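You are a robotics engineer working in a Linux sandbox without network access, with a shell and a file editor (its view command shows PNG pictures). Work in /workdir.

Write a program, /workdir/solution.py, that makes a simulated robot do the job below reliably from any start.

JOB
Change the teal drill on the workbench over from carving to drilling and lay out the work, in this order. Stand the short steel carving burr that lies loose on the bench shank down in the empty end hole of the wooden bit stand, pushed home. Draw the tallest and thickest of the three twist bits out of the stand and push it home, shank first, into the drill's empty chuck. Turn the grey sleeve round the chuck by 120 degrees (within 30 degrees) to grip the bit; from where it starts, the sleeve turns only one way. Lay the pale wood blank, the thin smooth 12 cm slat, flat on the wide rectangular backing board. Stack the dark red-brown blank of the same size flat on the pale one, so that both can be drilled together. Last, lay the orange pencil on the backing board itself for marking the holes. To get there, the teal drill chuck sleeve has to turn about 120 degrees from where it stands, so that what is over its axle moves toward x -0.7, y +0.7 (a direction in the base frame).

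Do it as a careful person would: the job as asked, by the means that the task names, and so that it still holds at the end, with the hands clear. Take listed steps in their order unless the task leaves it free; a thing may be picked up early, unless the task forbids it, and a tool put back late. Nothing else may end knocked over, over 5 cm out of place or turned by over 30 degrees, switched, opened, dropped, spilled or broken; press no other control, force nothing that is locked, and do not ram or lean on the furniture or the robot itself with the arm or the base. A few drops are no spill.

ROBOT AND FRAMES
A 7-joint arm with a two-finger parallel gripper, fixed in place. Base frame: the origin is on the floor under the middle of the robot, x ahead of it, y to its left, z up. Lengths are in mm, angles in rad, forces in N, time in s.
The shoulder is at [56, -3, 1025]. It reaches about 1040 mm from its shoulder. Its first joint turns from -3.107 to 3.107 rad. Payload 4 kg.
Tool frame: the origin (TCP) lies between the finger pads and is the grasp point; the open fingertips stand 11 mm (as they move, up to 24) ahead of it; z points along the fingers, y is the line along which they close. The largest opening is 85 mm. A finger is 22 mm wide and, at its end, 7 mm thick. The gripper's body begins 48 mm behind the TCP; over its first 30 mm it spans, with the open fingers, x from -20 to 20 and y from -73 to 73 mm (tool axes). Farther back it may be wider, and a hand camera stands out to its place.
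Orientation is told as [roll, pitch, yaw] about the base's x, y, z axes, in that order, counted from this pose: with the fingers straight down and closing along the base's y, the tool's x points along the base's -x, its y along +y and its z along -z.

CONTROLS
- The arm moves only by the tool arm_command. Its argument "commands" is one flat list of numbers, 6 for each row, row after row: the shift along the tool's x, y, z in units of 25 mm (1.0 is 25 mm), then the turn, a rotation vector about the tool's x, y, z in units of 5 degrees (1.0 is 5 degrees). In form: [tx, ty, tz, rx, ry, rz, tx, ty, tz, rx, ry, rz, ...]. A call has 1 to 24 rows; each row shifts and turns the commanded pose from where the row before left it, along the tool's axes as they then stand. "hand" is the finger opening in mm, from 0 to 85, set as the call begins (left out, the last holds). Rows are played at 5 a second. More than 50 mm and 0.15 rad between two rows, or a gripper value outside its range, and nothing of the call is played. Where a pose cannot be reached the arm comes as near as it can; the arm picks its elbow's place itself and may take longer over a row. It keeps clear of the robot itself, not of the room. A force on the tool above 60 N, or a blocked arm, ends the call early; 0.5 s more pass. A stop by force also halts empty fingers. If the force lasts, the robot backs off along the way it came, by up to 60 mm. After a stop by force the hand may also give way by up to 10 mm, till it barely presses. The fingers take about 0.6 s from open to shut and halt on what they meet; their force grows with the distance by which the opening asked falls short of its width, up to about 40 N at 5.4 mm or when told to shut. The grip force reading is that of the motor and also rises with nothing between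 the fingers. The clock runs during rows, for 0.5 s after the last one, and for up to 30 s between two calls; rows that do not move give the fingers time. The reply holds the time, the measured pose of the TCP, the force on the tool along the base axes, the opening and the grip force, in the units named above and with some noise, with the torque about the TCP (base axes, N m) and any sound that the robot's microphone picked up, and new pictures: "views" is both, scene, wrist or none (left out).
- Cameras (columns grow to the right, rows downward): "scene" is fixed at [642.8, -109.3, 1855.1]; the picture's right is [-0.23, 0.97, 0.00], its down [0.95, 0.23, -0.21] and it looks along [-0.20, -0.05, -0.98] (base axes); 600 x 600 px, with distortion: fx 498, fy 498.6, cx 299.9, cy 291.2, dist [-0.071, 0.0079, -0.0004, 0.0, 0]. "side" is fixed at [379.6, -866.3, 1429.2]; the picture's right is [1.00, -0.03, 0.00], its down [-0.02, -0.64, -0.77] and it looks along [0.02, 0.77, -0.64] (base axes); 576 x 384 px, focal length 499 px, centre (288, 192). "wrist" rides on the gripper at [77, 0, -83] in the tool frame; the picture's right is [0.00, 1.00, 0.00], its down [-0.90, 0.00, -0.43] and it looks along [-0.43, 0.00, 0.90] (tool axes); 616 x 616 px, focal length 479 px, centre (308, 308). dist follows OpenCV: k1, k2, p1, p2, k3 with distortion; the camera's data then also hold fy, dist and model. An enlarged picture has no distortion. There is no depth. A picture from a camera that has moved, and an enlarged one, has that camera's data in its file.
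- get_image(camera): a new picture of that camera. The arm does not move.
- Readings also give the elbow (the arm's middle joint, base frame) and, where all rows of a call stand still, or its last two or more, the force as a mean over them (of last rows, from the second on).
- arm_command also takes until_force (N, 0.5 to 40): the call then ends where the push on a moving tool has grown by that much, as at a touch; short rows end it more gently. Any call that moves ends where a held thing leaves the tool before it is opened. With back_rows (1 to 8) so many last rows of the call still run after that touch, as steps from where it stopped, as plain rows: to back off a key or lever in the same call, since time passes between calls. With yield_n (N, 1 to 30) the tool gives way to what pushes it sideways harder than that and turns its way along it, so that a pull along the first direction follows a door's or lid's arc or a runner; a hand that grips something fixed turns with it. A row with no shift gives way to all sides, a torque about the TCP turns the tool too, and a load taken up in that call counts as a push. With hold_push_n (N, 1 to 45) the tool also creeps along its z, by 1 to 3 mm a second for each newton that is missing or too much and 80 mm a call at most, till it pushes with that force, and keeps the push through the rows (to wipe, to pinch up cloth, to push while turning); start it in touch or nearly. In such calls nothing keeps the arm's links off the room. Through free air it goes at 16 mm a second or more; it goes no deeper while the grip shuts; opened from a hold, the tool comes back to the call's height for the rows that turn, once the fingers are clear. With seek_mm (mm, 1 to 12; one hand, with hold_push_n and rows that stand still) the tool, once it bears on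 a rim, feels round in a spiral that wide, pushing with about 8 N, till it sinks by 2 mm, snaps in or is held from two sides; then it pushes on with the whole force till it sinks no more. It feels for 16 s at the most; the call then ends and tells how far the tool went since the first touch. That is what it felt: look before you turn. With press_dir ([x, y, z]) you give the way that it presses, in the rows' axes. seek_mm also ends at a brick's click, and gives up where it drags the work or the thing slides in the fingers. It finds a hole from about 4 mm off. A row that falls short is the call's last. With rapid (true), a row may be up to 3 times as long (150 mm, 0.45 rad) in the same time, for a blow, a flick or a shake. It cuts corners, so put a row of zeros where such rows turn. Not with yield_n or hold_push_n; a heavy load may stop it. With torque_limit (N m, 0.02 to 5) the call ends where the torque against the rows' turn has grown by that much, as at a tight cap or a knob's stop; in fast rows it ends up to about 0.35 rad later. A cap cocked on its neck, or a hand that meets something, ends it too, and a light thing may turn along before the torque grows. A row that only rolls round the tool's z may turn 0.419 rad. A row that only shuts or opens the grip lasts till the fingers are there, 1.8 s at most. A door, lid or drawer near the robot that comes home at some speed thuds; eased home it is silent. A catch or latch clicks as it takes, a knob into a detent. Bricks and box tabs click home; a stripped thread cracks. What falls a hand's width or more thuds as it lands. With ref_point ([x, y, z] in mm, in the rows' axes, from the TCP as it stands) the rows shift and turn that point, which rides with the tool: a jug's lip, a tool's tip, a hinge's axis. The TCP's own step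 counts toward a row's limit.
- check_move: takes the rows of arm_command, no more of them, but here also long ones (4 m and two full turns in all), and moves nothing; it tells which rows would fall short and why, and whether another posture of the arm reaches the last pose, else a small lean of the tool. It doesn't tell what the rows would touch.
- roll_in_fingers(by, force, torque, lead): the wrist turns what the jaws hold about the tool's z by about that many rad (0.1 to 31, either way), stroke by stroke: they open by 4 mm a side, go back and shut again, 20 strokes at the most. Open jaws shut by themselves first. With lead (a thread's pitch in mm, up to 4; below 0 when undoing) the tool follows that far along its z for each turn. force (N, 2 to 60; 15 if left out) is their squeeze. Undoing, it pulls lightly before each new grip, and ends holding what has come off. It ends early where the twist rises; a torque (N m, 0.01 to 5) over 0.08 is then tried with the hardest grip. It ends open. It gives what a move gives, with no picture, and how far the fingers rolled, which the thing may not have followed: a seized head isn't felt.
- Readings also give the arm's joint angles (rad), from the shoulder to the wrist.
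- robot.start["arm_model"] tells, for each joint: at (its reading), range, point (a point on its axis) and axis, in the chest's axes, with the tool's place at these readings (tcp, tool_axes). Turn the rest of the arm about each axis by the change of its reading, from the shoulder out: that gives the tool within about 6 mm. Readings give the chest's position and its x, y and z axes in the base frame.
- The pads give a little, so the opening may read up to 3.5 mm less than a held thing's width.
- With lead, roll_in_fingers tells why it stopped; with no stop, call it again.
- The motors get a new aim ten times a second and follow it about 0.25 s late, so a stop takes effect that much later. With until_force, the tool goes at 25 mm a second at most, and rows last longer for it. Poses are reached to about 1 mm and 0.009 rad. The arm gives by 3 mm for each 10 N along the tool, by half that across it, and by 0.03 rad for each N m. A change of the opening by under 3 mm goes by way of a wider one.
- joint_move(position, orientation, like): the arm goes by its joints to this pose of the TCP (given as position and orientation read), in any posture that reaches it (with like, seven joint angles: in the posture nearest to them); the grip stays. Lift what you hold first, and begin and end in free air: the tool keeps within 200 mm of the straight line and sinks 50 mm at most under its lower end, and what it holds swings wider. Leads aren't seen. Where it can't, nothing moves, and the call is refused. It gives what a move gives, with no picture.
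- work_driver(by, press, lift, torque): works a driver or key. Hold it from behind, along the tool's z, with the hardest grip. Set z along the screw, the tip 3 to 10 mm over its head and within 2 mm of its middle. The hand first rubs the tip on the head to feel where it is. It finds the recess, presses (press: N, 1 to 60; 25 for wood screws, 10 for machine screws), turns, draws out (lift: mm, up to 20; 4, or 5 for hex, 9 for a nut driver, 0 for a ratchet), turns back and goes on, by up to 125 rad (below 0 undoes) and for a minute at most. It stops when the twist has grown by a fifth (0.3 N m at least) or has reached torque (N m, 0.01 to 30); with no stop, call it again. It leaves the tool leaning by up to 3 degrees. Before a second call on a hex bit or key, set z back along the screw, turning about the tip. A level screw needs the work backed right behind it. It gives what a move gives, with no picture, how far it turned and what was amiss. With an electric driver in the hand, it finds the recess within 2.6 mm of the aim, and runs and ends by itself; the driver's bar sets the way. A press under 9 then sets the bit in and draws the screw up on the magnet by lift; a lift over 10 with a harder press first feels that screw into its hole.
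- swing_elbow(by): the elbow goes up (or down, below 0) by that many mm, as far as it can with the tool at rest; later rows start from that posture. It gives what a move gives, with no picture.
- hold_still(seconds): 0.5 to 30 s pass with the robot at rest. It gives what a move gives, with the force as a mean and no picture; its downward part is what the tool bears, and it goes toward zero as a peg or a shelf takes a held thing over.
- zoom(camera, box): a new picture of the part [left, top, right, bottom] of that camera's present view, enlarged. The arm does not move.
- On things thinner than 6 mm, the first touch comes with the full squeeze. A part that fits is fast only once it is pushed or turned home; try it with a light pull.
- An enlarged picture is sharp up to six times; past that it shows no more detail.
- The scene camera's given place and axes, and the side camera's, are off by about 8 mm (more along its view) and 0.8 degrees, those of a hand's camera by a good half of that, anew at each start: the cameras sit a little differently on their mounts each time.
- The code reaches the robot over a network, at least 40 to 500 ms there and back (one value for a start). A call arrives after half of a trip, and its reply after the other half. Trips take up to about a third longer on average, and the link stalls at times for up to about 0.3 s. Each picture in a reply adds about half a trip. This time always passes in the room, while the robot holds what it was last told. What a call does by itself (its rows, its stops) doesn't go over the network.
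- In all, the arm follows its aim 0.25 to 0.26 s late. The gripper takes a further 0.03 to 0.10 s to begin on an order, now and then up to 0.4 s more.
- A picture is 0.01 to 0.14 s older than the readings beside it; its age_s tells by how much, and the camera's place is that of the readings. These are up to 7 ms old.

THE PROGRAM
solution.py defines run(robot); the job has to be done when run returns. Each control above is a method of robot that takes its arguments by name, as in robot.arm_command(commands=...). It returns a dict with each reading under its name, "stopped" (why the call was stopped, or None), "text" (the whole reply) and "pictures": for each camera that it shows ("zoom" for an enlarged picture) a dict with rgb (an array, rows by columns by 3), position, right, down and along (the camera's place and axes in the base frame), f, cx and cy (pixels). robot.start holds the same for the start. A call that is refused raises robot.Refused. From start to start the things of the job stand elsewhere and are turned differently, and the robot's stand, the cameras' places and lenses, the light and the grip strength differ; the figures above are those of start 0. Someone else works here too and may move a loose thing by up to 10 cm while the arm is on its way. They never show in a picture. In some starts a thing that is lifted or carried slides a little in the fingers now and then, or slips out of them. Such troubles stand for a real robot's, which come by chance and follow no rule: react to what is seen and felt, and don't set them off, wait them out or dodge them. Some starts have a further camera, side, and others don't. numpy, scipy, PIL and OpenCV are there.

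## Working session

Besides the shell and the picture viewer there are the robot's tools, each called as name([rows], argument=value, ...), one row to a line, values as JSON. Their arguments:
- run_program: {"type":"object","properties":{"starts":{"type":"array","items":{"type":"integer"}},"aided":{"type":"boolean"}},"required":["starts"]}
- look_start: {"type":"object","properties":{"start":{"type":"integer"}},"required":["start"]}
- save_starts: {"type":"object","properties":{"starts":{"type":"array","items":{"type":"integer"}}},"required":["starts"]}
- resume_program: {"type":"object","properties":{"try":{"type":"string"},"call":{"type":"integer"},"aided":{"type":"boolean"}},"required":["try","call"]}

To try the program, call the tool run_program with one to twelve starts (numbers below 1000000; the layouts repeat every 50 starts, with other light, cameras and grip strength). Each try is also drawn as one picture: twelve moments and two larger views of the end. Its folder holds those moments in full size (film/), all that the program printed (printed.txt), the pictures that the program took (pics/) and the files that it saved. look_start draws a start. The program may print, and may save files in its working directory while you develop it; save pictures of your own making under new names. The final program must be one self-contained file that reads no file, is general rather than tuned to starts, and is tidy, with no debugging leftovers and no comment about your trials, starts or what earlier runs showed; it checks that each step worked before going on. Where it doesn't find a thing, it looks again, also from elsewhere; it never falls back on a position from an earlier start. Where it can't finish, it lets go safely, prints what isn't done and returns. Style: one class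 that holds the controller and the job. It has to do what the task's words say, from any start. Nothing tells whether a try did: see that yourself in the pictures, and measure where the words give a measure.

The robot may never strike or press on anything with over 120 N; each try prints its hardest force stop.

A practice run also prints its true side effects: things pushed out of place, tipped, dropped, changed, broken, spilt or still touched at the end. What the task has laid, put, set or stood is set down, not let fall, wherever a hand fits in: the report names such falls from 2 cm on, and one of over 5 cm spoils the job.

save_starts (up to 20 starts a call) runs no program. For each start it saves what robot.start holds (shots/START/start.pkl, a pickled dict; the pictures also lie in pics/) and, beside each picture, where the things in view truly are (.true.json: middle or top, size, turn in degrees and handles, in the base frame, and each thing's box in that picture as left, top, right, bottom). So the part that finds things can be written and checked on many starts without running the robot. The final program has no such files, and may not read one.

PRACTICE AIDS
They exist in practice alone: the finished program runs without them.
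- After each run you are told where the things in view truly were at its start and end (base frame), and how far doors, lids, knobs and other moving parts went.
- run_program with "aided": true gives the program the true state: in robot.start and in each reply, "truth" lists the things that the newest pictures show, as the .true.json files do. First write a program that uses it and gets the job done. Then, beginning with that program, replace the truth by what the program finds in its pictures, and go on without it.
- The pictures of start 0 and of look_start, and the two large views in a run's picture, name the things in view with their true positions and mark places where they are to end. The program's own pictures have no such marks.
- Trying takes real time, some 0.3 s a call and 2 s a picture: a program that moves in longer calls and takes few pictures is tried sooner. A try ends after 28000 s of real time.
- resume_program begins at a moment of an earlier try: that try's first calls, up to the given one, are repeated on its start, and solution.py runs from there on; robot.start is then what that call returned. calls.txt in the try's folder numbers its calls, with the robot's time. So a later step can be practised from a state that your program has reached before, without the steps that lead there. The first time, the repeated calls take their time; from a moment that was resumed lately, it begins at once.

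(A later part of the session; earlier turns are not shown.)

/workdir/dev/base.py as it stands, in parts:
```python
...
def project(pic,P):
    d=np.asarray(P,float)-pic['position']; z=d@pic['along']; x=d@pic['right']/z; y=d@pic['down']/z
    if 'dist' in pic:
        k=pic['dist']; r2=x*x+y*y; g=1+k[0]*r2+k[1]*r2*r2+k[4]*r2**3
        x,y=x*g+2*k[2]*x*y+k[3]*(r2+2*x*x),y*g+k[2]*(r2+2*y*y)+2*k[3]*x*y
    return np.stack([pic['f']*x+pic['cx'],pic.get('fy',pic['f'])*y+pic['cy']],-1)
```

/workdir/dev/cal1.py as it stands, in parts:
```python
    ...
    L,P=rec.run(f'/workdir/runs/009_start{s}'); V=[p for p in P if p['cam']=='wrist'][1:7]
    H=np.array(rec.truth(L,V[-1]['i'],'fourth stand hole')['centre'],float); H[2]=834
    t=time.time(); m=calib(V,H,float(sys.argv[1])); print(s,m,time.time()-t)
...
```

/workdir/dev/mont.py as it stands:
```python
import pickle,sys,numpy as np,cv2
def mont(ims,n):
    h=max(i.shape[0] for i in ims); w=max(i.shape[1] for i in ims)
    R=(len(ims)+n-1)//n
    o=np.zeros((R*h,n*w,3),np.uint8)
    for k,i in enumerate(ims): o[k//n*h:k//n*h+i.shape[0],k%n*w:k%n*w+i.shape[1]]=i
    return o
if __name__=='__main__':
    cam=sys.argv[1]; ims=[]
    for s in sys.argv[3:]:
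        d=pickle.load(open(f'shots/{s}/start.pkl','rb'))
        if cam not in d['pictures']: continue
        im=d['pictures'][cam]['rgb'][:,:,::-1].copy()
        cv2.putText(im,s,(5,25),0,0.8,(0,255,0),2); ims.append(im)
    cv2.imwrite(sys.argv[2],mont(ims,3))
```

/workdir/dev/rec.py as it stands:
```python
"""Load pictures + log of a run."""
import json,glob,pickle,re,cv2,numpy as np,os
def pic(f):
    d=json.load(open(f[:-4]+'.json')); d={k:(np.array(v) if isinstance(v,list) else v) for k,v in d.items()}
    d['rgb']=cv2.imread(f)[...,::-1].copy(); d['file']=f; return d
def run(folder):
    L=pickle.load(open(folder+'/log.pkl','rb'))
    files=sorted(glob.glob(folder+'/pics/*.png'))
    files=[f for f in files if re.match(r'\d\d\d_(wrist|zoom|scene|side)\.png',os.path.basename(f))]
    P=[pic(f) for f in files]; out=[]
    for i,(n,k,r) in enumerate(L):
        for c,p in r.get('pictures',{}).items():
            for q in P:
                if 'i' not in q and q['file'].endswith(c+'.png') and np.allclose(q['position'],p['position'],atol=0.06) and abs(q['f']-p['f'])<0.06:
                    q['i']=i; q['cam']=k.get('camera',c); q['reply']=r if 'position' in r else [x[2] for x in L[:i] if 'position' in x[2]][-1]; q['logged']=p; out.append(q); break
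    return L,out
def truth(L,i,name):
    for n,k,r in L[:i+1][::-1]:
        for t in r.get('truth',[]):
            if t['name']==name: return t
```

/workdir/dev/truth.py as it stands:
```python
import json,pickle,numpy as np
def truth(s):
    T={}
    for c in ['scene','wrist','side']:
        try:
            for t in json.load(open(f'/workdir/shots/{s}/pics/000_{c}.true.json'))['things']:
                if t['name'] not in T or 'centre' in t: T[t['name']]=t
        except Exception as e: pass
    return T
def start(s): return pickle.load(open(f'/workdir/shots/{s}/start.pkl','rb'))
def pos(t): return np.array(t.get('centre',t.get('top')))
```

```bash
cd /workdir; python3 -c "
import sys; sys.path.insert(0,'dev')
from truth import *
for k,v in truth(0).items(): print({a:b for a,b in v.items()})
"; sed -i "s/'fourth stand hole')\['centre'\]/'fourth stand hole')['top']/" dev/cal1.py; python3 dev/cal1.py 800
```

```text
{'name': 'carving burr', 'centre': [279.0, -292.0, 803.0], 'size': [6.0, 6.0, 52.0], 'yaw': 73.0, 'tilt': 90, 'foot_top_z': [800.0, 806.0], 'box': [206, 251, 227, 269]}
{'name': 'fourth stand hole', 'top': [402.0, -277.0, 808.0], 'size': [9.0, 9.0], 'yaw': -45.0}
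{'name': 'thick drill bit', 'centre': [421.0, -257.0, 857.0], 'size': [6.0, 6.0, 98.0], 'yaw': -135.0, 'tilt': 0, 'foot_top_z': [808.0, 906.0], 'box': [297, 197, 302, 231]}
{'name': 'teal drill chuck mouth', 'top': [394.0, -460.0, 835.0], 'size': [8.0, 8.0], 'yaw': 134.0}
{'name': 'teal drill chuck sleeve', 'centre': [385.0, -469.0, 835.0], 'handles': [[386.0, -468.0, 835.0]], 'moves': 'turns', 'axis': [-0.71, -0.71, 0.0], 'pivot': [386.0, -468.0, 835.0], 'now': 0.0, 'shut_open': [0.0, 240.0], 'box': [265, 315, 303, 355]}
{'name': 'pale wood blank', 'centre': [407.0, -71.0, 809.0], 'size': [120.0, 45.0, 18.0], 'yaw': 92.0, 'tilt': 0, 'foot_top_z': [800.0, 818.0], 'box': [275, 153, 301, 197]}
{'name': 'backing board', 'top': [714.0, -148.0, 822.0], 'size': [120.0, 340.0], 'yaw': -45.0}
{'name': 'dark wood blank', 'centre': [728.0, 101.0, 809.0], 'size': [120.0, 45.0, 18.0], 'yaw': 105.0, 'tilt': 0, 'foot_top_z': [800.0, 818.0], 'box': [402, 108, 445, 144]}
{'name': 'orange pencil', 'centre': [605.0, -49.0, 803.0], 'size': [140.0, 8.0, 7.0], 'yaw': -16.0, 'tilt': 0, 'foot_top_z': [800.0, 807.0], 'box': [348, 161, 416, 173]}
    10 [  4.66  -3.28  -4.22   0.38   1.17  -0.48 805.23] 25 0.2502427076299985
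    6 [  5.74  -3.14  -1.3    0.78   0.18  -0.64 801.13] 25 0.22287799417972565
    3.5 [  6.21  -3.14  -1.62   0.77  -0.24   0.63 800.97] 25 0.18170095483462012
    2 [  6.21  -3.    -2.1    0.91  -0.22   1.07 800.88] 25 0.1613761385281881
    1.3 [  6.23  -2.95  -2.12   0.95  -0.23   1.07 800.9 ] 9 0.16235530748963356
0 [  6.23  -2.95  -2.12   0.95  -0.23   1.07 800.9 ] 23.34919762611389
[[-1.2  -0.37 -2.1  -1.12 -1.08  0.26]
 [-0.39  0.69  0.06 -0.42 -0.56 -1.8 ]]
    10 [  0.82   0.76 -12.08  -1.34  -1.55   6.85 808.34] 25 0.23872794459263486
    6 [  1.72   3.09  -8.96   1.21  -2.52   7.58 801.62] 25 0.2143197109301885
    3.5 [  1.54   3.15  -9.05   1.3   -2.31   4.47 800.66] 25 0.18732842803001404
    2 [  1.59   3.1   -7.57   1.25  -2.34   4.14 800.6 ] 25 0.17129293829202652
    1.3 [  1.18   3.    -6.52   1.16  -1.94   3.33 800.59] 25 0.16763480504353842
3 [  1.18   3.    -6.52   1.16  -1.94   3.33 800.59] 22.4756281375885
[[-0.72  0.05 -0.86 -0.43 -0.67  0.06]
 [ 0.17  0.52  0.89  0.34 -0.02 -2.57]]
    10 [  0.64  -1.27  -5.75  -1.64  -1.41   2.37 805.85] 25 0.21730983008941013
    6 [  1.86  -1.62  -2.95  -1.99  -2.49   2.34 802.05] 25 0.19917683109330636
    3.5 [  1.99  -2.13  -1.63  -2.5   -2.59   1.52 801.27] 25 0.17128265003363294
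    2 [  1.93  -2.25  -1.58  -2.6   -2.53   0.86 801.19] 25 0.156228760878245
    1.3 [  1.9   -2.22  -1.9   -2.57  -2.48   0.49 801.14] 25 0.15772174298763275
6 [  1.9   -2.22  -1.9   -2.57  -2.48   0.49 801.14] 23.545266151428223
[[ 0.49  0.93  0.05  0.12  0.3   0.01]
 [ 0.    0.21  0.4  -0.18 -0.11  1.25]]
    10 [  2.71  -2.33  -7.15  -0.49  -0.7    0.54 808.19] 25 0.23941588401794434
    6 [  3.59  -2.04  -2.16   0.04  -1.52   2.12 801.81] 25 0.2195786436398824
    3.5 [  4.16  -2.67  -1.43  -0.55  -2.02   1.29 800.54] 25 0.18287995954354602
    2 [  4.2   -2.65  -2.68  -0.55  -2.04   1.13 800.48] 25 0.16048271333177883
    1.3 [  4.21  -2.6   -2.29  -0.52  -2.06   1.14 800.49] 25 0.16093011697133375
36 [  4.21  -2.6   -2.29  -0.52  -2.06   1.14 800.49] 26.746837377548218
[[-0.12 -0.16 -0.67 -0.02  0.04 -2.04]
 [-0.83  0.29 -0.67 -0.61 -0.36 -0.82]]
    10 [  6.43   1.84  -8.51   0.57   0.61  -4.45 805.8 ] 25 0.22638036931554473
    6 [  6.54   1.12  -5.79  -0.1    0.54  -4.2  801.68] 25 0.21209879716237384
    3.5 [  6.72   0.75  -5.04  -0.49   0.36  -3.95 800.66] 25 0.185930997133255
    2 [  6.99   0.72  -7.17  -0.56   0.13  -2.37 800.53] 25 0.16646664328873156
    1.3 [  6.99   0.7   -7.21  -0.59   0.13  -2.58 800.51] 25 0.16469146311283112
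39 [  6.99   0.7   -7.21  -0.59   0.13  -2.58 800.51] 40.11474943161011
[[-0.17 -0.6  -1.2  -0.04 -0.   -2.92]
 [-0.74  0.36 -1.08 -0.92 -0.83 -2.04]]
```

```bash
cd /workdir; cat > dev/cal2.py <<'E'
import sys,time,itertools; sys.path.insert(0,'/workdir/dev')
import rec,numpy as np,cv2
from scipy import ndimage
from scipy.optimize import least_squares
from scipy.spatial.transform import Rotation
np.set_printoptions(precision=2,suppress=True,linewidth=200)
def turn(w): return Rotation.from_rotvec(w).as_matrix()
def cam(p,m):
    A=np.column_stack([p['right'],p['down'],p['along']]); return p['position']+A@m[:3],A@turn(m[3:6]/300)
OFF=0.5
def F(p,m): return p['f']*(1+m[7]/300)
def proj(p,m,P):
    c,A=cam(p,m); d=(P-c)@A; return d[...,:2]/d[...,2:]*F(p,m)+[p['cx']-OFF,p['cy']-OFF]
def back(p,m,uv,z):
    c,A=cam(p,m); x=(np.array(uv)-[p['cx']-OFF,p['cy']-OFF])/F(p,m); d=np.c_[x,np.ones(len(x))]@A.T; return c+d*(z-c[2])/d[:,2:]
B=lambda a,s:cv2.GaussianBlur(a,(0,0),s)
def calib(V,mid,z0,free_z=True,free_f=False,show=False):
    m=np.r_[np.zeros(6),z0,0]
    for res_,levels in ((1.5,2),(0.7,1),(0.7,0)):
        n=int(440/res_); org=mid[:2]-220
        def world(px): return np.concatenate([org+px*res_,np.full(px.shape[:-1]+(1,),m[6])],-1)
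        G=world(np.dstack(np.meshgrid(np.arange(n),np.arange(n)))*1.)
        O=[];M=[]
        for p in V:
            u=proj(p,m,G).astype(np.float32); g=np.log(cv2.remap(p['rgb'],u,None,cv2.INTER_LINEAR).astype(np.float32).mean(2)+8)
            b=B(g,1.2)-B(g,5); O.append(np.clip(128+50*b/np.sqrt(B(b*b,10)+1e-5),0,255).astype(np.uint8))
            M.append(ndimage.minimum_filter((u.min(-1)>0)&(u.max(-1)<615)&~((u[...,1]>405)&(np.abs(u[...,0]-308)>145)),31))
        pairs=[]
        for a,b in itertools.combinations(range(len(V)),2):
            x=cv2.goodFeaturesToTrack(O[a],150,0.05,12,mask=np.uint8(M[a]&M[b]),blockSize=15)
            if x is None: continue
            y,ok,err=cv2.calcOpticalFlowPyrLK(O[a],O[b],x,None,winSize=(27,27),maxLevel=levels)
            k=(ok[:,0]>0)&(err[:,0]<24)
            pairs.append((a,b,proj(V[a],m,world(x[k,0])),proj(V[b],m,world(y[k,0]))))
        def res(m): return np.r_[np.concatenate([(back(V[a],m,x,m[6])-back(V[b],m,y,m[6]))[:,:2].ravel() for a,b,x,y in pairs]),m[:6]/5*0.2,0 if free_z else (m[6]-z0)*100,0 if free_f else m[7]*100]
        for sc in (2,0.3):
            r=least_squares(res,m,loss='cauchy',f_scale=sc); m=r.x
        if show: print('   ',res_,m,r.nfev,len(r.fun)//2,np.median(np.abs(r.fun)))
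    if show:
        for a,b,x,y in pairs:
            d=(back(V[a],m,x,m[6])-back(V[b],m,y,m[6]))[:,:2]; print(a,b,len(d),np.median(d,0),end=' | ')
        print()
    return m
if __name__=='__main__':
  for s in (0,3,6,36,39):
    L,P=rec.run(f'/workdir/runs/009_start{s}'); V=[p for p in P if p['cam']=='wrist'][1:7]
    H=np.array(rec.truth(L,V[-1]['i'],'fourth stand hole')['top'],float); H[2]=834
    t=time.time(); m=calib(V,H,800,show=s==0); print(s,m,time.time()-t)
    print(' z+25 ',calib(V,H,825)); print(' fixz ',calib(V,H,800,free_z=False)); print(' freef',calib(V,H,800,free_f=True))
    print(' sub a',calib([V[i] for i in (0,2,5)],H,800)); print(' sub b',calib([V[i] for i in (1,3,4)],H,800))
E
python3 dev/cal2.py
```

```text
    1.5 [   0.87   -0.08  294.4  -136.35  110.47   -0.78  796.92    0.  ] 19 428 0.5970237441083839Traceback (most recent call last):
  File "/workdir/dev/cal2.py", line 48, in <module>
    t=time.time(); m=calib(V,H,800,show=s==0); print(s,m,time.time()-t)
                     ~~~~~^^^^^^^^^^^^^^^^^^^
  File "/workdir/dev/cal2.py", line 37, in calib
    r=least_squares(res,m,loss='cauchy',f_scale=sc); m=r.x
    return func(*args, **kwargs)
    vector_fun = VectorFunction(
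        fun_wrapped,
    ...<6 lines>...
        workers=workers
    )
    self._update_fun()
    ~~~~~~~~~~~~~~~~^^
    self.f = self.fun_wrapped(xp_copy(self.x))
             ~~~~~~~~~~~~~~~~^^^^^^^^^^^^^^^^^
    return np.atleast_1d(self.fun(x))
                         ~~~~~~~~^^^
    return self.f(x, *self.args, **self.kwargs)
           ~~~~~~^^^^^^^^^^^^^^^^^^^^^^^^^^^^^^
  File "/workdir/dev/cal2.py", line 35, in res
    def res(m): return np.r_[np.concatenate([(back(V[a],m,x,m[6])-back(V[b],m,y,m[6]))[:,:2].ravel() for a,b,x,y in pairs]),m[:6]/5*0.2,0 if free_z else (m[6]-z0)*100,0 if free_f else m[7]*100]
                             ~~~~~~~~~~~~~~^^^^^^^^^^^^^^^^^^^^^^^^^^^^^^^^^^^^^^^^^^^^^^^^^^^^^^^^^^^^^^^^^^^^^^^^^^^^^^^^
ValueError: need at least one array to concatenate
```

```bash
cd /workdir; sed -i 's/(back(V\[a\],m,x,m\[6\])-back(V\[b\],m,y,m\[6\]))\[:,:2\].ravel() for/(proj(V[b],m,back(V[a],m,x,m[6]))-y).ravel() for/; s/for sc in (2,0.3)/for sc in (2,0.4)/' dev/cal2.py; python3 dev/cal2.py
```

```text
    1.5 [  6.7   -3.26  -3.85   0.62  -0.65   2.11 801.13  -0.  ] 7 428 0.5504256597000534
    0.7 [  6.48  -3.03  -7.18   0.87  -0.39   1.92 801.14  -0.  ] 5 1753 0.2240815051459606
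    0.7 [  6.53  -3.06  -8.83   0.86  -0.4    2.04 801.16  -0.  ] 5 1773 0.22607973383426838
0 1 124 [-0.28 -0.09] | 0 2 111 [-0.03  0.08] | 0 3 148 [-0.09 -0.07] | 0 4 139 [-0.12  0.01] | 0 5 107 [-0.21 -0.25] | 1 2 110 [0.22 0.16] | 1 3 128 [0.18 0.04] | 1 4 114 [0.18 0.09] | 1 5 97 [ 0.12 -0.13] | 2 3 124 [-0.07 -0.14] | 2 4 117 [-0.03 -0.03] | 2 5 93 [-0.12 -0.3 ] | 3 4 144 [0.01 0.07] | 3 5 112 [-0.06 -0.15] | 4 5 101 [-0.04 -0.25] | 
0 [  6.53  -3.06  -8.83   0.86  -0.4    2.04 801.16  -0.  ] 1.2701873779296875
 z+25  [  6.56  -3.04  -8.45   0.87  -0.44   2.03 801.17  -0.  ]
 fixz  [  6.54  -3.05  -8.46   0.87  -0.42   1.97 801.17  -0.  ]
 freef [  6.49  -2.96  -8.41   0.96  -0.36   1.97 801.24  -1.01]
 sub a [  4.52  -2.29  60.3    0.81  -0.01   0.7  801.02  -0.  ]
 sub b [  7.32  -3.33 -61.02   0.96  -0.17   1.13 802.54  -0.  ]
3 [  1.92   3.77 -77.69   1.29  -2.25   3.79 800.59   0.  ] 1.2307348251342773
 z+25  [  1.88   3.75 -74.29   1.29  -2.23   3.75 800.59   0.  ]
 fixz  [  1.94   3.84 -82.75   1.31  -2.24   3.69 800.56   0.  ]
 freef [  1.95   3.72 -78.16   1.25  -2.27   3.74 800.55   0.27]
 sub a [   2.28    4.2  -154.22    1.19   -2.19    4.02  800.5    -0.  ]
 sub b [  1.07   2.11  42.78   0.78  -2.25   3.02 800.04   0.  ]
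6 [  1.58  -2.26   8.47  -2.74  -2.22   0.43 801.23   0.  ] 1.162358045578003
 z+25  [  1.59  -2.24   7.88  -2.72  -2.23   0.37 801.22  -0.  ]
 fixz  [  1.61  -2.24   9.6   -2.74  -2.25   0.42 801.25   0.  ]
 freef [  1.58  -2.26   8.25  -2.74  -2.22   0.4  801.22   0.05]
 sub a [  1.11  -2.35  -1.61  -2.86  -1.75  -1.53 801.45   0.  ]
 sub b [  1.91  -2.4   -7.32  -2.71  -2.45   1.78 801.45   0.  ]
36 [  4.35  -2.47  -1.31  -0.52  -2.23   1.86 800.76  -0.  ] 1.2607190608978271
 z+25  [  4.3   -2.47  -1.25  -0.52  -2.18   1.81 800.76  -0.  ]
 fixz  [  4.35  -2.48  -1.38  -0.53  -2.22   1.82 800.76  -0.  ]
 freef [  4.27  -2.31  -0.1   -0.37  -2.16   1.79 800.83  -1.27]
 sub a [  4.54  -2.53 -14.47  -0.48  -2.18   0.86 800.66   0.  ]
 sub b [  4.96  -4.15 -92.24  -0.79  -1.68   1.99 799.82   0.  ]
39 [  7.55   0.64 -17.82  -0.67  -0.18  -1.19 800.5    0.  ] 1.1522862911224365
 z+25  [  7.56   0.65 -17.17  -0.67  -0.21  -1.12 800.5    0.  ]
 fixz  [  7.52   0.61 -16.67  -0.7   -0.19  -1.2  800.49   0.  ]
 freef [  7.52   0.62 -15.71  -0.69  -0.21  -1.11 800.48   0.23]
 sub a [  6.76   0.59  -9.51  -0.67   0.4   -2.99 800.41   0.  ]
 sub b [  7.06   0.7   -1.12  -0.62  -0.12  -1.4  800.58  -0.  ]
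```

```bash
cd /workdir; cat > /tmp/t.py <<'E'
import sys; sys.path.insert(0,'/workdir/dev')
from cal2 import *
def hole(p,m,H):
    u=proj(p,m,H); g=p['rgb'].astype(float).mean(2); x,y=np.round(u).astype(int)
    w=g[y-16:y+17,x-16:x+17]; k=w<(w.min()+np.median(w))/2+8; l,n=ndimage.label(k); k=l==l.flat[np.argmin(w)]; k=ndimage.binary_fill_holes(k)
    cy,cx=ndimage.center_of_mass(k); return np.array([[cx+x-16,cy+y-16]])
for s in (0,3,6,36,39):
    L,P=rec.run(f'/workdir/runs/009_start{s}'); V=[p for p in P if p['cam']=='wrist' and 'wrist' in p['file']][1:9]
    H=np.array(rec.truth(L,V[-1]['i'],'fourth stand hole')['top'],float); H[2]=834
    Bu=np.array(rec.truth(L,V[-1]['i'],'carving burr')['centre'],float)
    m=calib(V,(H+Bu)/2,800); print(s,m)
    print(' freef',calib(V,(H+Bu)/2,800,free_f=True))
    print(' sub  ',calib([V[i] for i in (0,2,5,6,7)],(H+Bu)/2,800)); print(' sub  ',calib([V[i] for i in (1,3,4,6,7)],(H+Bu)/2,800))
    U=[hole(p,m,H) for p in V[:5]]
    r=least_squares(lambda Q:np.ravel([proj(p,m,Q)-u for p,u in zip(V,U)]),H); print('  hole',r.x-H,r.fun)
E
python3 /tmp/t.py
```

```text
0 [  5.83  -2.74   7.49   1.06  -0.05   0.41 801.02  -0.81]
 freef [  5.83  -2.75   7.51   1.06  -0.05   0.41 801.02  -0.83]
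 sub   [  5.78  -2.85   6.93   0.86  -0.05   0.38 800.96  -0.  ]
 sub   [  5.81  -2.71   6.89   1.19   0.03   0.53 800.93  -0.  ]
  hole [-0.5   0.06  1.01] [-0.29 -0.1   0.23 -0.02 -0.14  0.02  0.1  -0.2  -0.28 -0.02]
3 [  1.33   3.53  -0.59   1.62  -2.09   3.46 800.81   0.74]
 freef [  1.32   3.52  -0.6    1.61  -2.08   3.46 800.8    0.76]
 sub   [  1.22   3.81   0.05   1.81  -1.94   3.53 800.77   0.  ]
 sub   [  1.49   3.4    0.67   1.77  -2.45   3.45 800.07   0.  ]
  hole [-0.07  0.26  0.84] [ 0.11 -0.21 -0.18 -0.03 -0.1   0.01  0.33 -0.37 -0.54 -0.35]
6 [  2.45  -2.79  -1.14  -3.14  -2.98   0.58 801.13   0.69]
 freef [  2.45  -2.8   -1.15  -3.15  -2.98   0.57 801.13   0.7 ]
 sub   [  2.78  -2.52  -0.02  -2.79  -3.24   0.38 800.75   0.  ]
 sub   [  2.45  -2.64  -0.8   -3.02  -2.96   0.62 801.4    0.  ]
  hole [ 0.47 -0.11  0.77] [-0.13 -1.   -0.24 -0.04 -0.36  0.04 -0.61  0.24 -0.26  0.06]
36 [  3.72  -2.34   6.13  -0.44  -1.7   -0.58 800.79   0.  ]
 freef [  3.71  -2.35   6.01  -0.45  -1.7   -0.58 800.79   0.17]
 sub   [  3.77  -2.26   6.14  -0.4   -1.77  -0.62 800.81   0.  ]
 sub   [  3.65  -2.89   6.73  -0.79  -1.65  -0.67 800.08  -0.  ]
  hole [0.1 0.1 0.6] [-0.3   0.02  0.41 -0.03 -0.04  0.04 -0.13 -0.3  -0.13  0.16]
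39 [  6.35   0.58   7.11  -0.66   0.39  -2.85 800.39   0.  ]
 freef [  6.34   0.53   6.92  -0.71   0.4   -2.85 800.39   0.2 ]
 sub   [  6.26   0.6    6.89  -0.7    0.45  -3.01 800.58   0.  ]
 sub   [  6.21   0.55   7.2   -0.68   0.51  -2.83 800.37   0.  ]
  hole [-0.03  0.31  0.33] [-0.08 -0.14  0.18  0.12  0.02 -0.15 -0.08  0.04  0.01  0.01]
```

```bash
cd /workdir; cat > dev/gt.py <<'E'
"""Ground truth poses (centre, heading angle) from a truth list; for checking the finders only."""
import numpy as np
def poses(T):
    T={t['name']:t for t in T} if isinstance(T,list) else T
    pos=lambda n:np.array(T[n].get('centre',T[n].get('top')),float)
    out={}
    for k,n in (('pale','pale wood blank'),('dark','dark wood blank'),('pencil','orange pencil')):
        if n in T: out[k]=pos(n),np.radians(T[n]['yaw'])
    if 'backing board' in T:
        B=pos('backing board'); a=np.radians(T['backing board']['yaw']+90); u=np.array([np.cos(a),np.sin(a),0])
        for n in ('teal drill chuck mouth','fourth stand hole','thick drill bit','teal drill chuck sleeve'):
            if n in T:
                if (B-pos(n))@u<0: u=-u; a+=np.pi
                break
        v=np.array([-u[1],u[0],0]); at=lambda x,y,z:np.r_[(B+u*x+v*y)[:2],z]
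        out['board']=B,a; out['stand']=at(-270,130,834),a; out['chuck']=at(-459,6,835),a
        out['burr']=(pos('carving burr') if 'carving burr' in T else at(-410,206,803)),a+np.radians(88)
    return out
E
cat > /tmp/t.py <<'E'
import sys; sys.path.insert(0,'/workdir/dev')
import numpy as np,cv2,truth,gt
from base import project
from mont import mont
np.set_printoptions(precision=2,suppress=True,linewidth=200)
ims=[]
for s in range(0,40,2):
    p=truth.start(s)['pictures']['scene']; G=gt.poses(truth.truth(s)); B,a=G['board']
    u=np.array([np.cos(a),np.sin(a),0]); v=np.array([-u[1],u[0],0])
    x,y=np.meshgrid(np.arange(-750,450,2.),np.arange(380,-200,-2.))
    P=B*[1,1,0]+[0,0,815]+x[...,None]*u+y[...,None]*v
    im=cv2.remap(p['rgb'],project(p,P).astype(np.float32),None,cv2.INTER_LINEAR)
    ims.append(im[...,::-1])
cv2.imwrite('/tmp/v/a.png',mont(ims[:18],3))
print({k:v for k,v in p.items() if k!='rgb'})
print([truth.start(s)['position'] for s in range(40)])
print([np.round(truth.start(s)['pictures']['scene']['position']).tolist() for s in range(40)])
E
python3 /tmp/t.py
```

```text
{'position': array([ 555.5, -675.6, 1831.1]), 'right': array([0.75, 0.66, 0.  ]), 'down': array([ 0.62, -0.7 , -0.34]), 'along': array([-0.23,  0.26, -0.94]), 'f': 515.5, 'cx': 299.9, 'cy': 291.2, 'fy': 516.1, 'dist': array([-0.07,  0.01, -0.  ,  0.  ,  0.  ]), 'model': 'radial', 'age_s': 0.058}
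[[361.5, 104.4, 1156.4], [430.2, -294.7, 1100.9], [323.5, -282.3, 1132.2], [-22.9, -375.5, 1145.9], [204.8, 315.6, 1133.6], [168.8, -336.0, 1107.2], [276.9, -254.8, 1127.9], [400.3, -231.7, 1110.3], [86.1, -366.3, 1136.3], [234.6, -395.6, 1091.3], [-28.3, -375.4, 1086.1], [442.4, -209.1, 1089.7], [402.0, -223.2, 1104.6], [-75.1, -368.5, 1148.1], [252.8, -384.3, 1067.5], [394.0, -143.8, 1131.6], [55.4, -372.0, 1074.1], [188.0, -326.0, 1138.5], [170.4, -335.3, 1127.4], [177.7, -331.6, 1132.3], [375.1, -266.4, 1135.5], [248.2, -282.9, 1150.6], [240.8, -369.7, 1050.4], [42.3, -374.0, 1071.1], [29.0, -374.9, 1131.0], [296.6, -351.6, 1094.6], [280.5, -364.4, 1089.2], [228.3, -399.1, 1065.2], [193.6, -322.8, 1131.4], [227.6, -299.7, 1105.4], [-46.5, -373.2, 1070.1], [-81.7, -367.2, 1118.6], [453.2, -77.0, 1058.3], [432.7, -328.5, 1066.7], [167.9, -336.8, 1132.0], [101.0, -362.4, 1144.2], [202.8, 412.7, 1060.3], [249.9, -281.2, 1148.2], [350.8, -335.6, 1077.5], [484.4, 78.1, 1078.4]]
[[643.0, -109.0, 1855.0], [754.0, -48.0, 1794.0], [175.0, -733.0, 1858.0], [242.0, -612.0, 1848.0], [368.0, 570.0, 1835.0], [490.0, -519.0, 1845.0], [391.0, -469.0, 1910.0], [440.0, -296.0, 1918.0], [554.0, -672.0, 1818.0], [383.0, -558.0, 1860.0], [292.0, -290.0, 1866.0], [287.0, -217.0, 1821.0], [230.0, -355.0, 1870.0], [425.0, -477.0, 1869.0], [348.0, -538.0, 1870.0], [460.0, -616.0, 1801.0], [415.0, -656.0, 1809.0], [284.0, -734.0, 1860.0], [-13.0, -523.0, 1790.0], [216.0, -615.0, 1847.0], [537.0, -548.0, 2169.0], [484.0, -493.0, 1794.0], [336.0, -572.0, 1844.0], [403.0, -181.0, 1821.0], [324.0, -559.0, 1863.0], [481.0, -702.0, 1782.0], [-4.0, -510.0, 1787.0], [168.0, -700.0, 1792.0], [464.0, -492.0, 2188.0], [586.0, -178.0, 1841.0], [271.0, -686.0, 1862.0], [246.0, -277.0, 1880.0], [649.0, -224.0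, 1852.0], [859.0, -142.0, 1795.0], [677.0, -214.0, 1872.0], [615.0, -369.0, 1840.0], [652.0, 260.0, 1885.0], [129.0, -317.0, 1879.0], [556.0, -676.0, 1831.0], [421.0, 604.0, 1795.0]]
```

View /tmp/v/a.png

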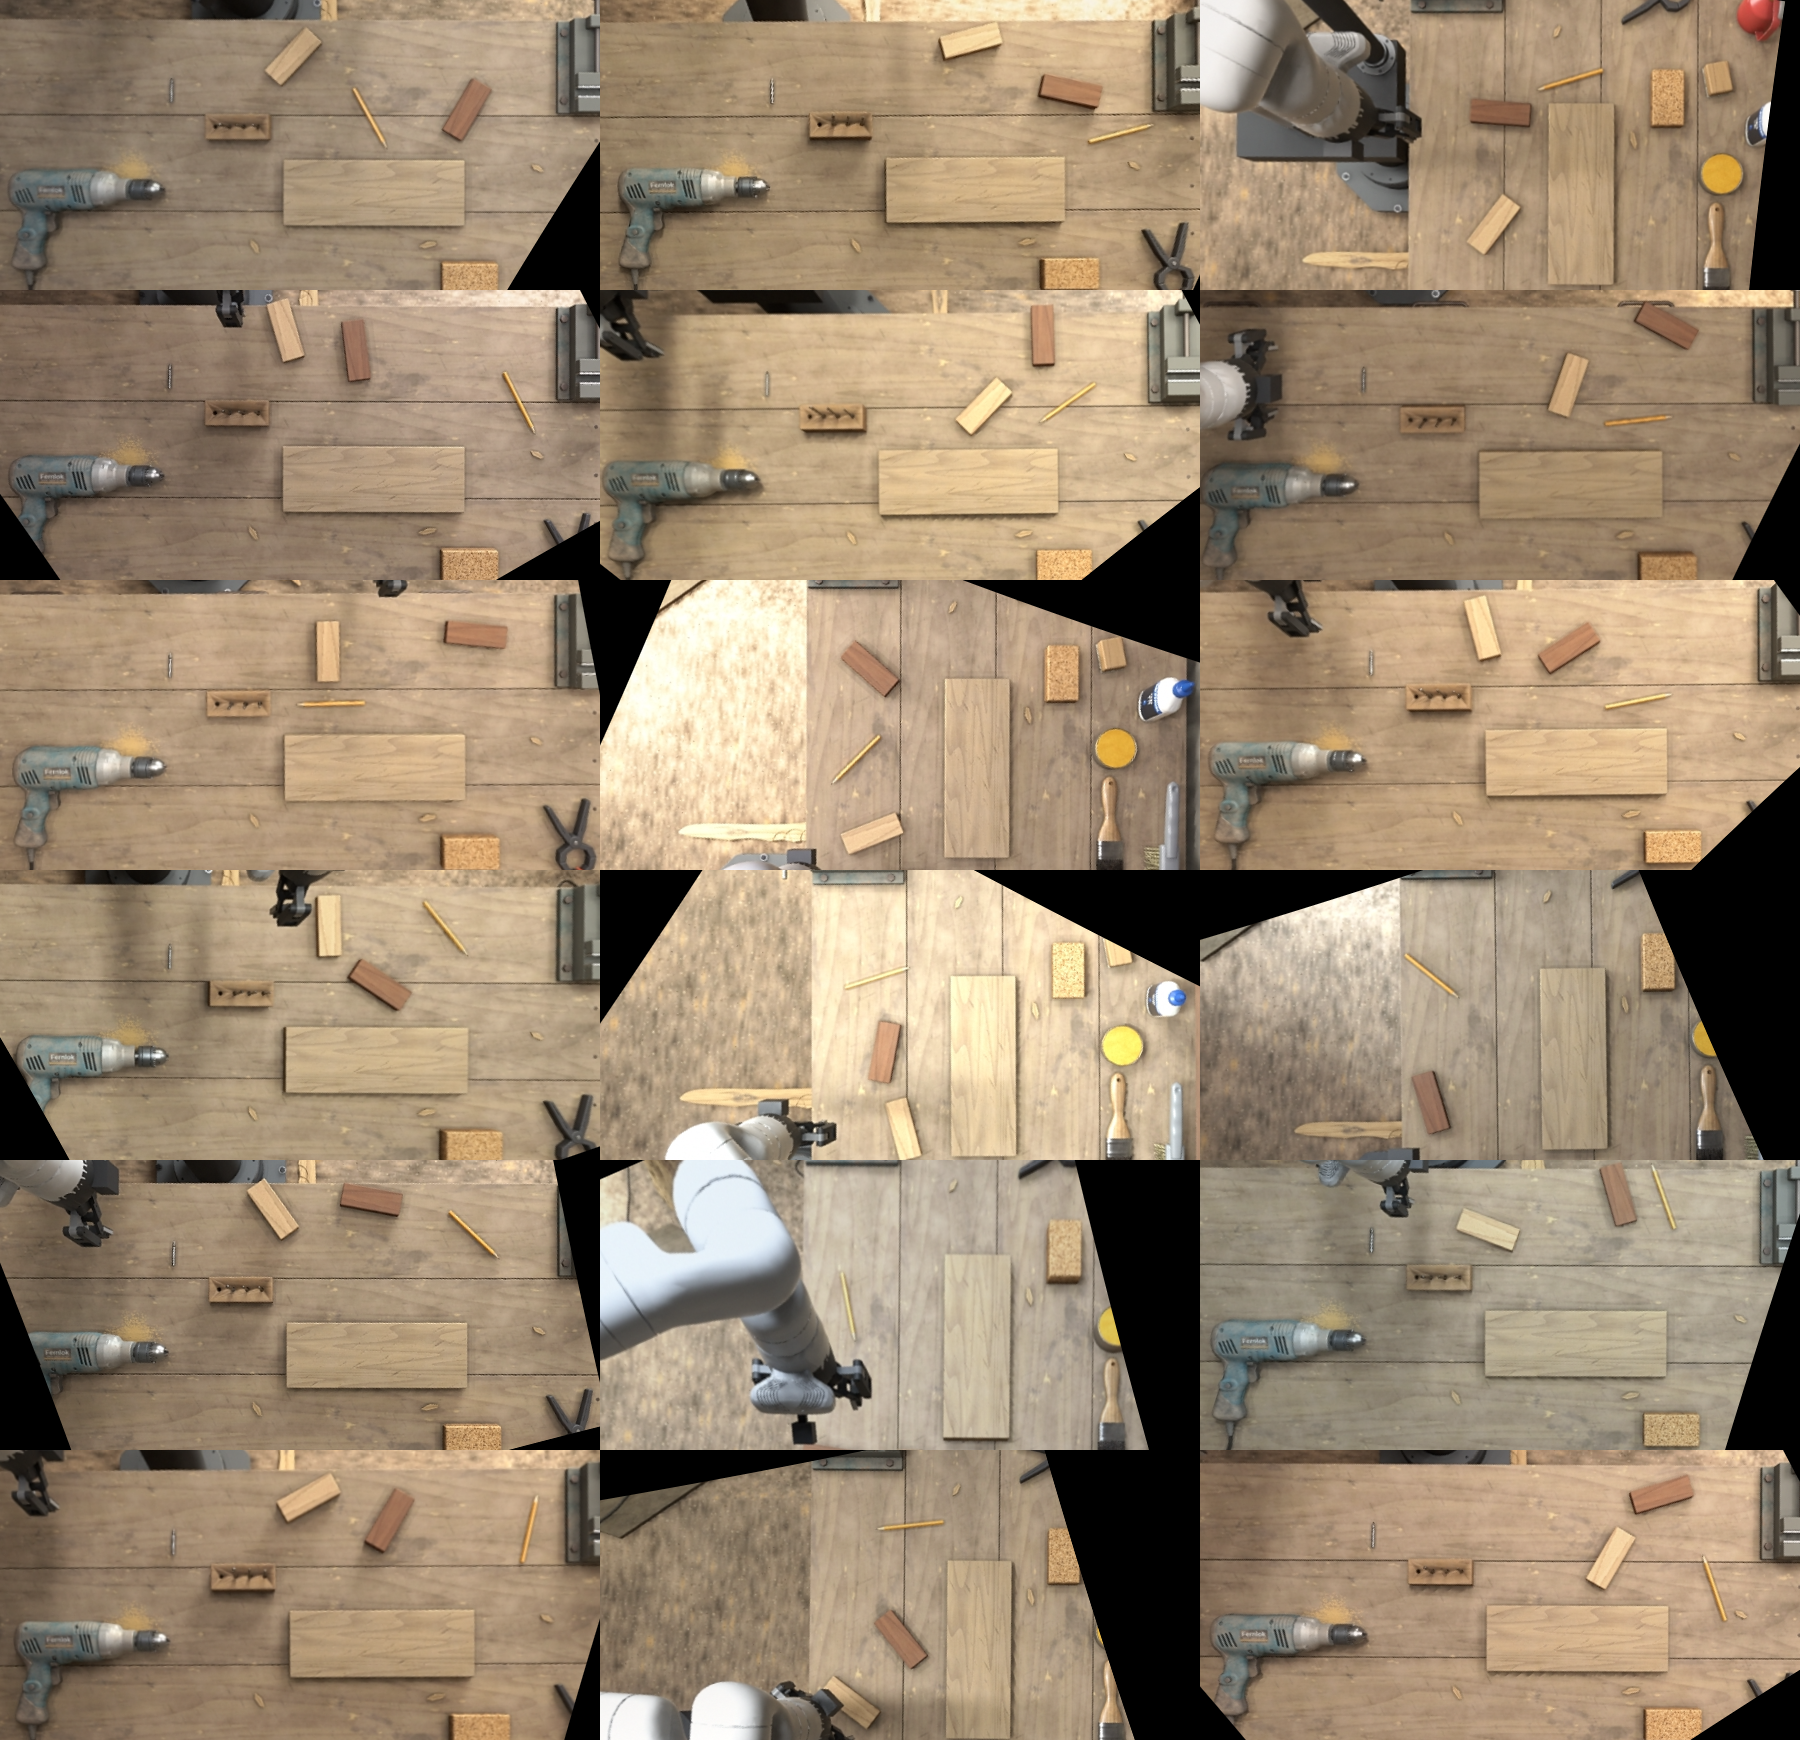

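```bash
cd /workdir; sed -i "s/a=np.radians(T\['backing board'\]\['yaw'\]+90)/a=np.radians(T['backing board']['yaw']+90*(T['backing board']['size'][0]<200))/" dev/gt.py
cat > /tmp/t.py <<'E'
import sys; sys.path.insert(0,'/workdir/dev')
import numpy as np,cv2,truth,gt
from base import project
np.set_printoptions(precision=2,suppress=True,linewidth=200)
SZ=dict(pale=(120,45,818),dark=(120,45,818),pencil=(120,7,804),board=(360,130,822),stand=(125,50,834),burr=(45,6,803),chuck=(30,42,835),teal=(120,60,860),neck=(45,42,840))
def feat(rgb):
    l=np.log(rgb.astype(np.float32)+8); return np.stack([l.mean(-1),l[...,0]-l[...,1],l[...,1]-l[...,2]],-1)
S={k:[] for k in SZ}; BB=[]
for s in range(40):
    p=truth.start(s)['pictures']['scene']; G=gt.poses(truth.truth(s)); F=feat(p['rgb'])
    c,a=G['chuck']; u=np.array([np.cos(a),np.sin(a),0]); G['teal']=c-u*170,a; G['neck']=c-u*50,a
    def patch(c,a,L,W,z,res=1.):
        u=np.array([np.cos(a),np.sin(a),0]); v=np.array([-u[1],u[0],0])
        x,y=np.meshgrid(np.arange(-L/2,L/2+.1,res),np.arange(-W/2,W/2+.1,res))
        return cv2.remap(F,project(p,c*[1,1,0]+[0,0,z]+x[...,None]*u+y[...,None]*v).astype(np.float32),None,cv2.INTER_LINEAR)
    # offset of the scene camera from the dark blank
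    best=None
    for k,(L,W,z) in SZ.items():
        if k not in G: continue
        c,a=G[k]; big=patch(c,a,L+90,W+90,z); ring=np.ones(big.shape[:2],bool); ring[25:-25,25:-25]=0
        ref=np.median(big[ring],0); d=big-ref
        key=dict(pale=[1,0,1],dark=[0,1,0],pencil=[0,0,1],board=[1,-2,2],stand=[0,1,1],burr=[0,-1,-1],chuck=[-.3,-1,-1],teal=[0,-1,0],neck=[0,-1,-1])[k]
        m=cv2.blur(d@np.float32(key),(L,W)); h,w=m.shape; m=m[h//2-25:h//2+26,w//2-25:w//2+26]; y,x=np.unravel_index(m.argmax(),m.shape); y+=h//2-25; x+=w//2-25
        inner=d[y-int(W*.3):y+int(W*.3)+1,x-int(L*.42):x+int(L*.42)].reshape(-1,3)
        S[k].append(np.r_[inner.mean(0),inner.std(0)])
        if k=='board': BB.append(ref)
for k in S:
    a=np.array(S[k]); print(k,len(a)); print(np.percentile(a,[3,15,50,85,97],axis=0))
print(np.percentile(BB,[0,15,50,85,100],axis=0))
E
python3 /tmp/t.py
```

```text
pale 40
[[ 0.14 -0.06  0.05  0.02  0.01  0.01]
 [ 0.16 -0.02  0.06  0.03  0.01  0.01]
 [ 0.2   0.02  0.07  0.03  0.01  0.01]
 [ 0.26  0.04  0.08  0.04  0.02  0.01]
 [ 0.3   0.04  0.1   0.16  0.02  0.02]]
dark 40
[[-0.3   0.15  0.04  0.03  0.01  0.01]
 [-0.27  0.16  0.06  0.03  0.01  0.01]
 [-0.25  0.17  0.07  0.03  0.01  0.01]
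 [-0.23  0.18  0.08  0.03  0.01  0.01]
 [-0.2   0.19  0.09  0.04  0.01  0.01]]
pencil 40
[[-0.42  0.02  0.18  0.06  0.02  0.02]
 [-0.33  0.04  0.27  0.1   0.02  0.03]
 [-0.12  0.09  0.33  0.19  0.04  0.06]
 [ 0.02  0.14  0.42  0.25  0.06  0.09]
 [ 0.09  0.17  0.51  0.3   0.07  0.11]]
board 40
[[ 0.06 -0.02  0.02  0.04  0.01  0.01]
 [ 0.07 -0.    0.03  0.04  0.01  0.01]
 [ 0.09  0.    0.03  0.04  0.01  0.01]
 [ 0.12  0.01  0.04  0.05  0.01  0.01]
 [ 0.16  0.01  0.04  0.06  0.01  0.01]]
stand 40
[[-0.39  0.07  0.08  0.23  0.02  0.03]
 [-0.35  0.07  0.09  0.24  0.03  0.04]
 [-0.3   0.08  0.1   0.28  0.03  0.05]
 [-0.25  0.08  0.1   0.33  0.05  0.06]
 [-0.2   0.09  0.11  0.37  0.05  0.06]]
burr 40
[[-0.23 -0.11 -0.16  0.11  0.01  0.01]
 [-0.06 -0.1  -0.14  0.13  0.01  0.01]
 [ 0.03 -0.08 -0.11  0.18  0.02  0.02]
 [ 0.18 -0.07 -0.1   0.24  0.02  0.03]
 [ 0.3  -0.06 -0.09  0.28  0.03  0.04]]
chuck 40
[[-0.57 -0.16 -0.19  0.16  0.01  0.02]
 [-0.53 -0.16 -0.19  0.2   0.02  0.02]
 [-0.46 -0.15 -0.17  0.23  0.02  0.02]
 [-0.38 -0.14 -0.16  0.34  0.02  0.03]
 [-0.17 -0.13 -0.15  0.4   0.03  0.04]]
teal 40
[[-0.25 -0.19 -0.14  0.11  0.04  0.02]
 [-0.12 -0.17 -0.13  0.17  0.07  0.04]
 [-0.08 -0.16 -0.12  0.21  0.08  0.05]
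 [ 0.09 -0.11 -0.08  0.28  0.08  0.05]
 [ 0.23 -0.01  0.03  0.65  0.08  0.05]]
neck 40
[[-0.41 -0.16 -0.17  0.06  0.01  0.01]
 [ 0.23 -0.15 -0.16  0.08  0.01  0.01]
 [ 0.34 -0.13 -0.14  0.14  0.02  0.01]
 [ 0.43 -0.12 -0.13  0.2   0.02  0.02]
 [ 0.5  -0.1  -0.13  0.4   0.03  0.03]]
[[4.83 0.02 0.09]
 [4.96 0.1  0.16]
 [5.05 0.14 0.2 ]
 [5.16 0.16 0.23]
 [5.34 0.26 0.29]]
```

```bash
cd /workdir; cat > dev/find1.py <<'E'
import sys,time; sys.path.insert(0,'/workdir/dev')
import numpy as np,cv2,truth,gt
from scipy import ndimage
from base import project
np.set_printoptions(precision=2,suppress=True,linewidth=200)
# length,width,height, colour, spread
K=dict(pale=(120,45,18,(.21,.02,.07),(.15,.05,.06)),dark=(120,45,18,(-.25,.17,.07),(.25,.06,.08)),pencil=(132,8,4,(-.05,.10,.40),(.6,.12,.25)),
 board=(360,130,22,(.10,0,.03),(.10,.04,.04)),stand=(125,50,34,(-.15,.08,.10),(.35,.04,.07)),burr=(48,6,3,(0,-.10,-.13),(2,.07,.09)),chuck=(66,40,35,(-.3,-.15,-.17),(.8,.07,.08)))
def tone(rgb):
    l=np.log(rgb.astype(np.float32)+8); return np.dstack([l.mean(-1),l[...,0]-l[...,1],l[...,1]-l[...,2]])
def search(p,kind,mid,half,res,n=5):
    L,W,H,col,sp=K[kind]
    t=np.arange(-half,half+.1,res); x,y=np.meshgrid(t,t); P=np.dstack([x+mid[0],y+mid[1],np.full(x.shape,800.+H)])
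    uv=project(p,P).astype(np.float32)-.5; ok=(uv.min(-1)>0)&(uv.max(-1)<p['rgb'].shape[0]-1)
    F=cv2.remap(tone(p['rgb']),uv,None,cv2.INTER_LINEAR,borderMode=cv2.BORDER_REPLICATE)
    k=max(1,int((3*W+30)/res/9)); small=np.where(ok[...,None],F,np.median(F[ok],0))[::k,::k]
    bg=cv2.resize(ndimage.median_filter(small,(9,9,1),mode='reflect'),None,fx=k,fy=k)[:len(t),:len(t)]
    rel=F-bg
    d1=(((rel-col)/sp)**2).sum(-1); d0=((rel/sp)**2).sum(-1)
    like=np.exp(-d1/2)/(np.exp(-d1/2)+np.exp(-d0/2)+.1)
    G=F*np.float32([1,2,2]); gx=cv2.Sobel(G,-1,1,0)/8; gy=cv2.Sobel(G,-1,0,1)/8
    xx,yy,xy=(gx*gx).sum(-1),(gy*gy).sum(-1),(gx*gy).sum(-1); nrm=xx+yy+.025**2
    maps=(np.dstack([like,(xx-yy)/nrm,2*xy/nrm])*ok[...,None]).astype(np.float32)
    r=int((np.hypot(L,W)/2+14)/res); x,y=np.mgrid[-r:r+1,-r:r+1][::-1]*res
    maps=cv2.copyMakeBorder(maps,r,r,r,r,cv2.BORDER_CONSTANT)
    best=np.full(F.shape[:2],-9.); ang=np.zeros(F.shape[:2])
    for a in np.arange(0,np.pi,min(4*res/L,.1)):
        s=np.abs(x*np.cos(a)+y*np.sin(a))-L/2; q=np.abs(y*np.cos(a)-x*np.sin(a))-W/2; sd=np.maximum(s,q)
        N=lambda m:m/m.sum()
        inner=N(np.clip(-sd/res,0,1)); ends=N((s>3)&(s<14)&(q<0)); sides=N((q>2)&(q<10)&(s<0))
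        g=lambda d:np.exp(-(d/res)**2/2)
        e=.35*N(g(s)*(q<0))-.65*N(g(q)*(s<0))+.25*N(g(q)*(s>3)*(s<14))
        T=np.dstack([inner-.5*ends-.5*sides,e*np.cos(2*a),e*np.sin(2*a)]).astype(np.float32)
        sc=cv2.matchTemplate(maps,T,cv2.TM_CCORR); m=sc>best; best[m]=sc[m]; ang[m]=a
    out=[]
    for i in range(n):
        j=np.unravel_index(best.argmax(),best.shape); out.append((best[j],P[j],ang[j])); best[np.linalg.norm(P-P[j],axis=-1)<max(40,L*.4)]=-9
    return out
if __name__=='__main__':
  for kind in sys.argv[1:]:
    rows=[];t=time.time()
    for s in range(40):
        p=truth.start(s)['pictures']['scene']; G=gt.poses(truth.truth(s))
        if kind not in G: continue
        c,a=G[kind]; u=np.array([np.cos(G['board'][1]),np.sin(G['board'][1]),0]); v=np.array([-u[1],u[0],0])
        if kind=='chuck': c=c+u*15
        mid=p['position']+p['along']*(800-p['position'][2])/p['along'][2]
        out=search(p,kind,mid,660,2.)
        good=[o for o in out if np.linalg.norm((o[1]-c)[:2])<35]; bad=[o for o in out if np.linalg.norm((o[1]-c)[:2])>=35]
        g=good[0][0] if good else 0; rows.append((g,bad[0][0]))
        d=bad[0][1]-G['board'][0]
        if g<bad[0][0]+.12: print(kind,s,'good %.2f bad %.2f at'%(g,bad[0][0]),int(d@u),int(d@v))
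    rows=np.array(rows); print(kind,'good',np.percentile(rows[:,0],[0,10,50,90]),'bad',np.percentile(rows[:,1],[10,50,90,100]),'%.1fs'%((time.time()-t)/40))
E
(timeout 560 python3 dev/find1.py pale dark pencil > /tmp/o1 &  timeout 560 python3 dev/find1.py stand burr chuck board >/tmp/o2; wait); cat /tmp/o1 /tmp/o2
```

```text
pale 31 good 0.82 bad 0.91 at -286 145
pale good [0.82 1.22 1.44 1.55] bad [0.78 0.84 0.94 1.07] 2.5s
dark good [1.35 1.58 1.64 1.69] bad [0.84 0.93 0.99 1.05] 2.3s
pencil 0 good 0.88 bad 0.90 at -82 -281
pencil 1 good 0.90 bad 0.83 at -77 -255
pencil 2 good 0.97 bad 1.22 at -270 104
pencil 3 good 1.02 bad 0.93 at -81 -266
pencil 7 good 0.95 bad 0.92 at -97 -284
pencil 8 good 0.87 bad 1.09 at -286 102
pencil 9 good 0.87 bad 1.00 at 202 212
pencil 12 good 0.96 bad 0.95 at -79 -267
pencil 13 good 1.10 bad 0.99 at 174 238
pencil 14 good 1.02 bad 0.91 at -72 -274
pencil 15 good 0.99 bad 1.08 at -263 91
pencil 16 good 0.91 bad 1.07 at -274 121
pencil 17 good 1.04 bad 1.31 at -282 111
pencil 18 good 1.10 bad 1.07 at -112 265
pencil 19 good 1.12 bad 1.02 at -272 105
pencil 20 good 0.84 bad 0.99 at -89 -296
pencil 23 good 0.92 bad 0.87 at -76 -258
pencil 25 good 1.03 bad 1.13 at -276 105
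pencil 26 good 0.00 bad 0.99 at -175 -3
pencil 27 good 0.74 bad 1.19 at -275 113
pencil 28 good 1.03 bad 0.94 at -79 -265
pencil 29 good 0.84 bad 0.92 at -79 -281
pencil 30 good 1.15 bad 1.13 at -265 100
pencil 31 good 0.00 bad 0.93 at -98 -250
pencil 33 good 0.97 bad 1.12 at -272 112
pencil 35 good 0.97 bad 0.88 at -94 -272
pencil 36 good 1.04 bad 0.92 at -277 107
pencil 37 good 0.95 bad 0.92 at -64 -271
pencil 38 good 1.13 bad 1.10 at -263 99
pencil 39 good 0.80 bad 0.96 at -192 249
pencil good [0.   0.84 1.02 1.16] bad [0.89 0.95 1.13 1.31] 2.8s
```

```bash
cd /workdir; cat > /tmp/t.py <<'E'
import sys; sys.path.insert(0,'/workdir/dev')
import numpy as np,cv2,truth,gt
from base import project
from mont import mont
ims=[]
for s in range(40):
    p=truth.start(s)['pictures']['scene']; G=gt.poses(truth.truth(s)); row=[]
    for k,L in (('pencil',100),('burr',45),('chuck',100)):
        c,a=G[k]; u=np.array([np.cos(a),np.sin(a),0]); v=np.array([-u[1],u[0],0])
        if k=='chuck': c=c-u*40
        x,y=np.meshgrid(np.arange(-L,L,.85),np.arange(-40,40,.85))
        row.append(cv2.remap(p['rgb'],project(p,c+x[...,None]*u+y[...,None]*v).astype(np.float32),None,cv2.INTER_CUBIC)[...,::-1])
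    im=np.hstack(row).copy(); cv2.putText(im,str(s),(2,14),0,.5,(0,255,0),1); ims.append(im)
cv2.imwrite('/tmp/v/a.png',mont(ims,3))
E
python3 /tmp/t.py
```

```text
(no output)
```

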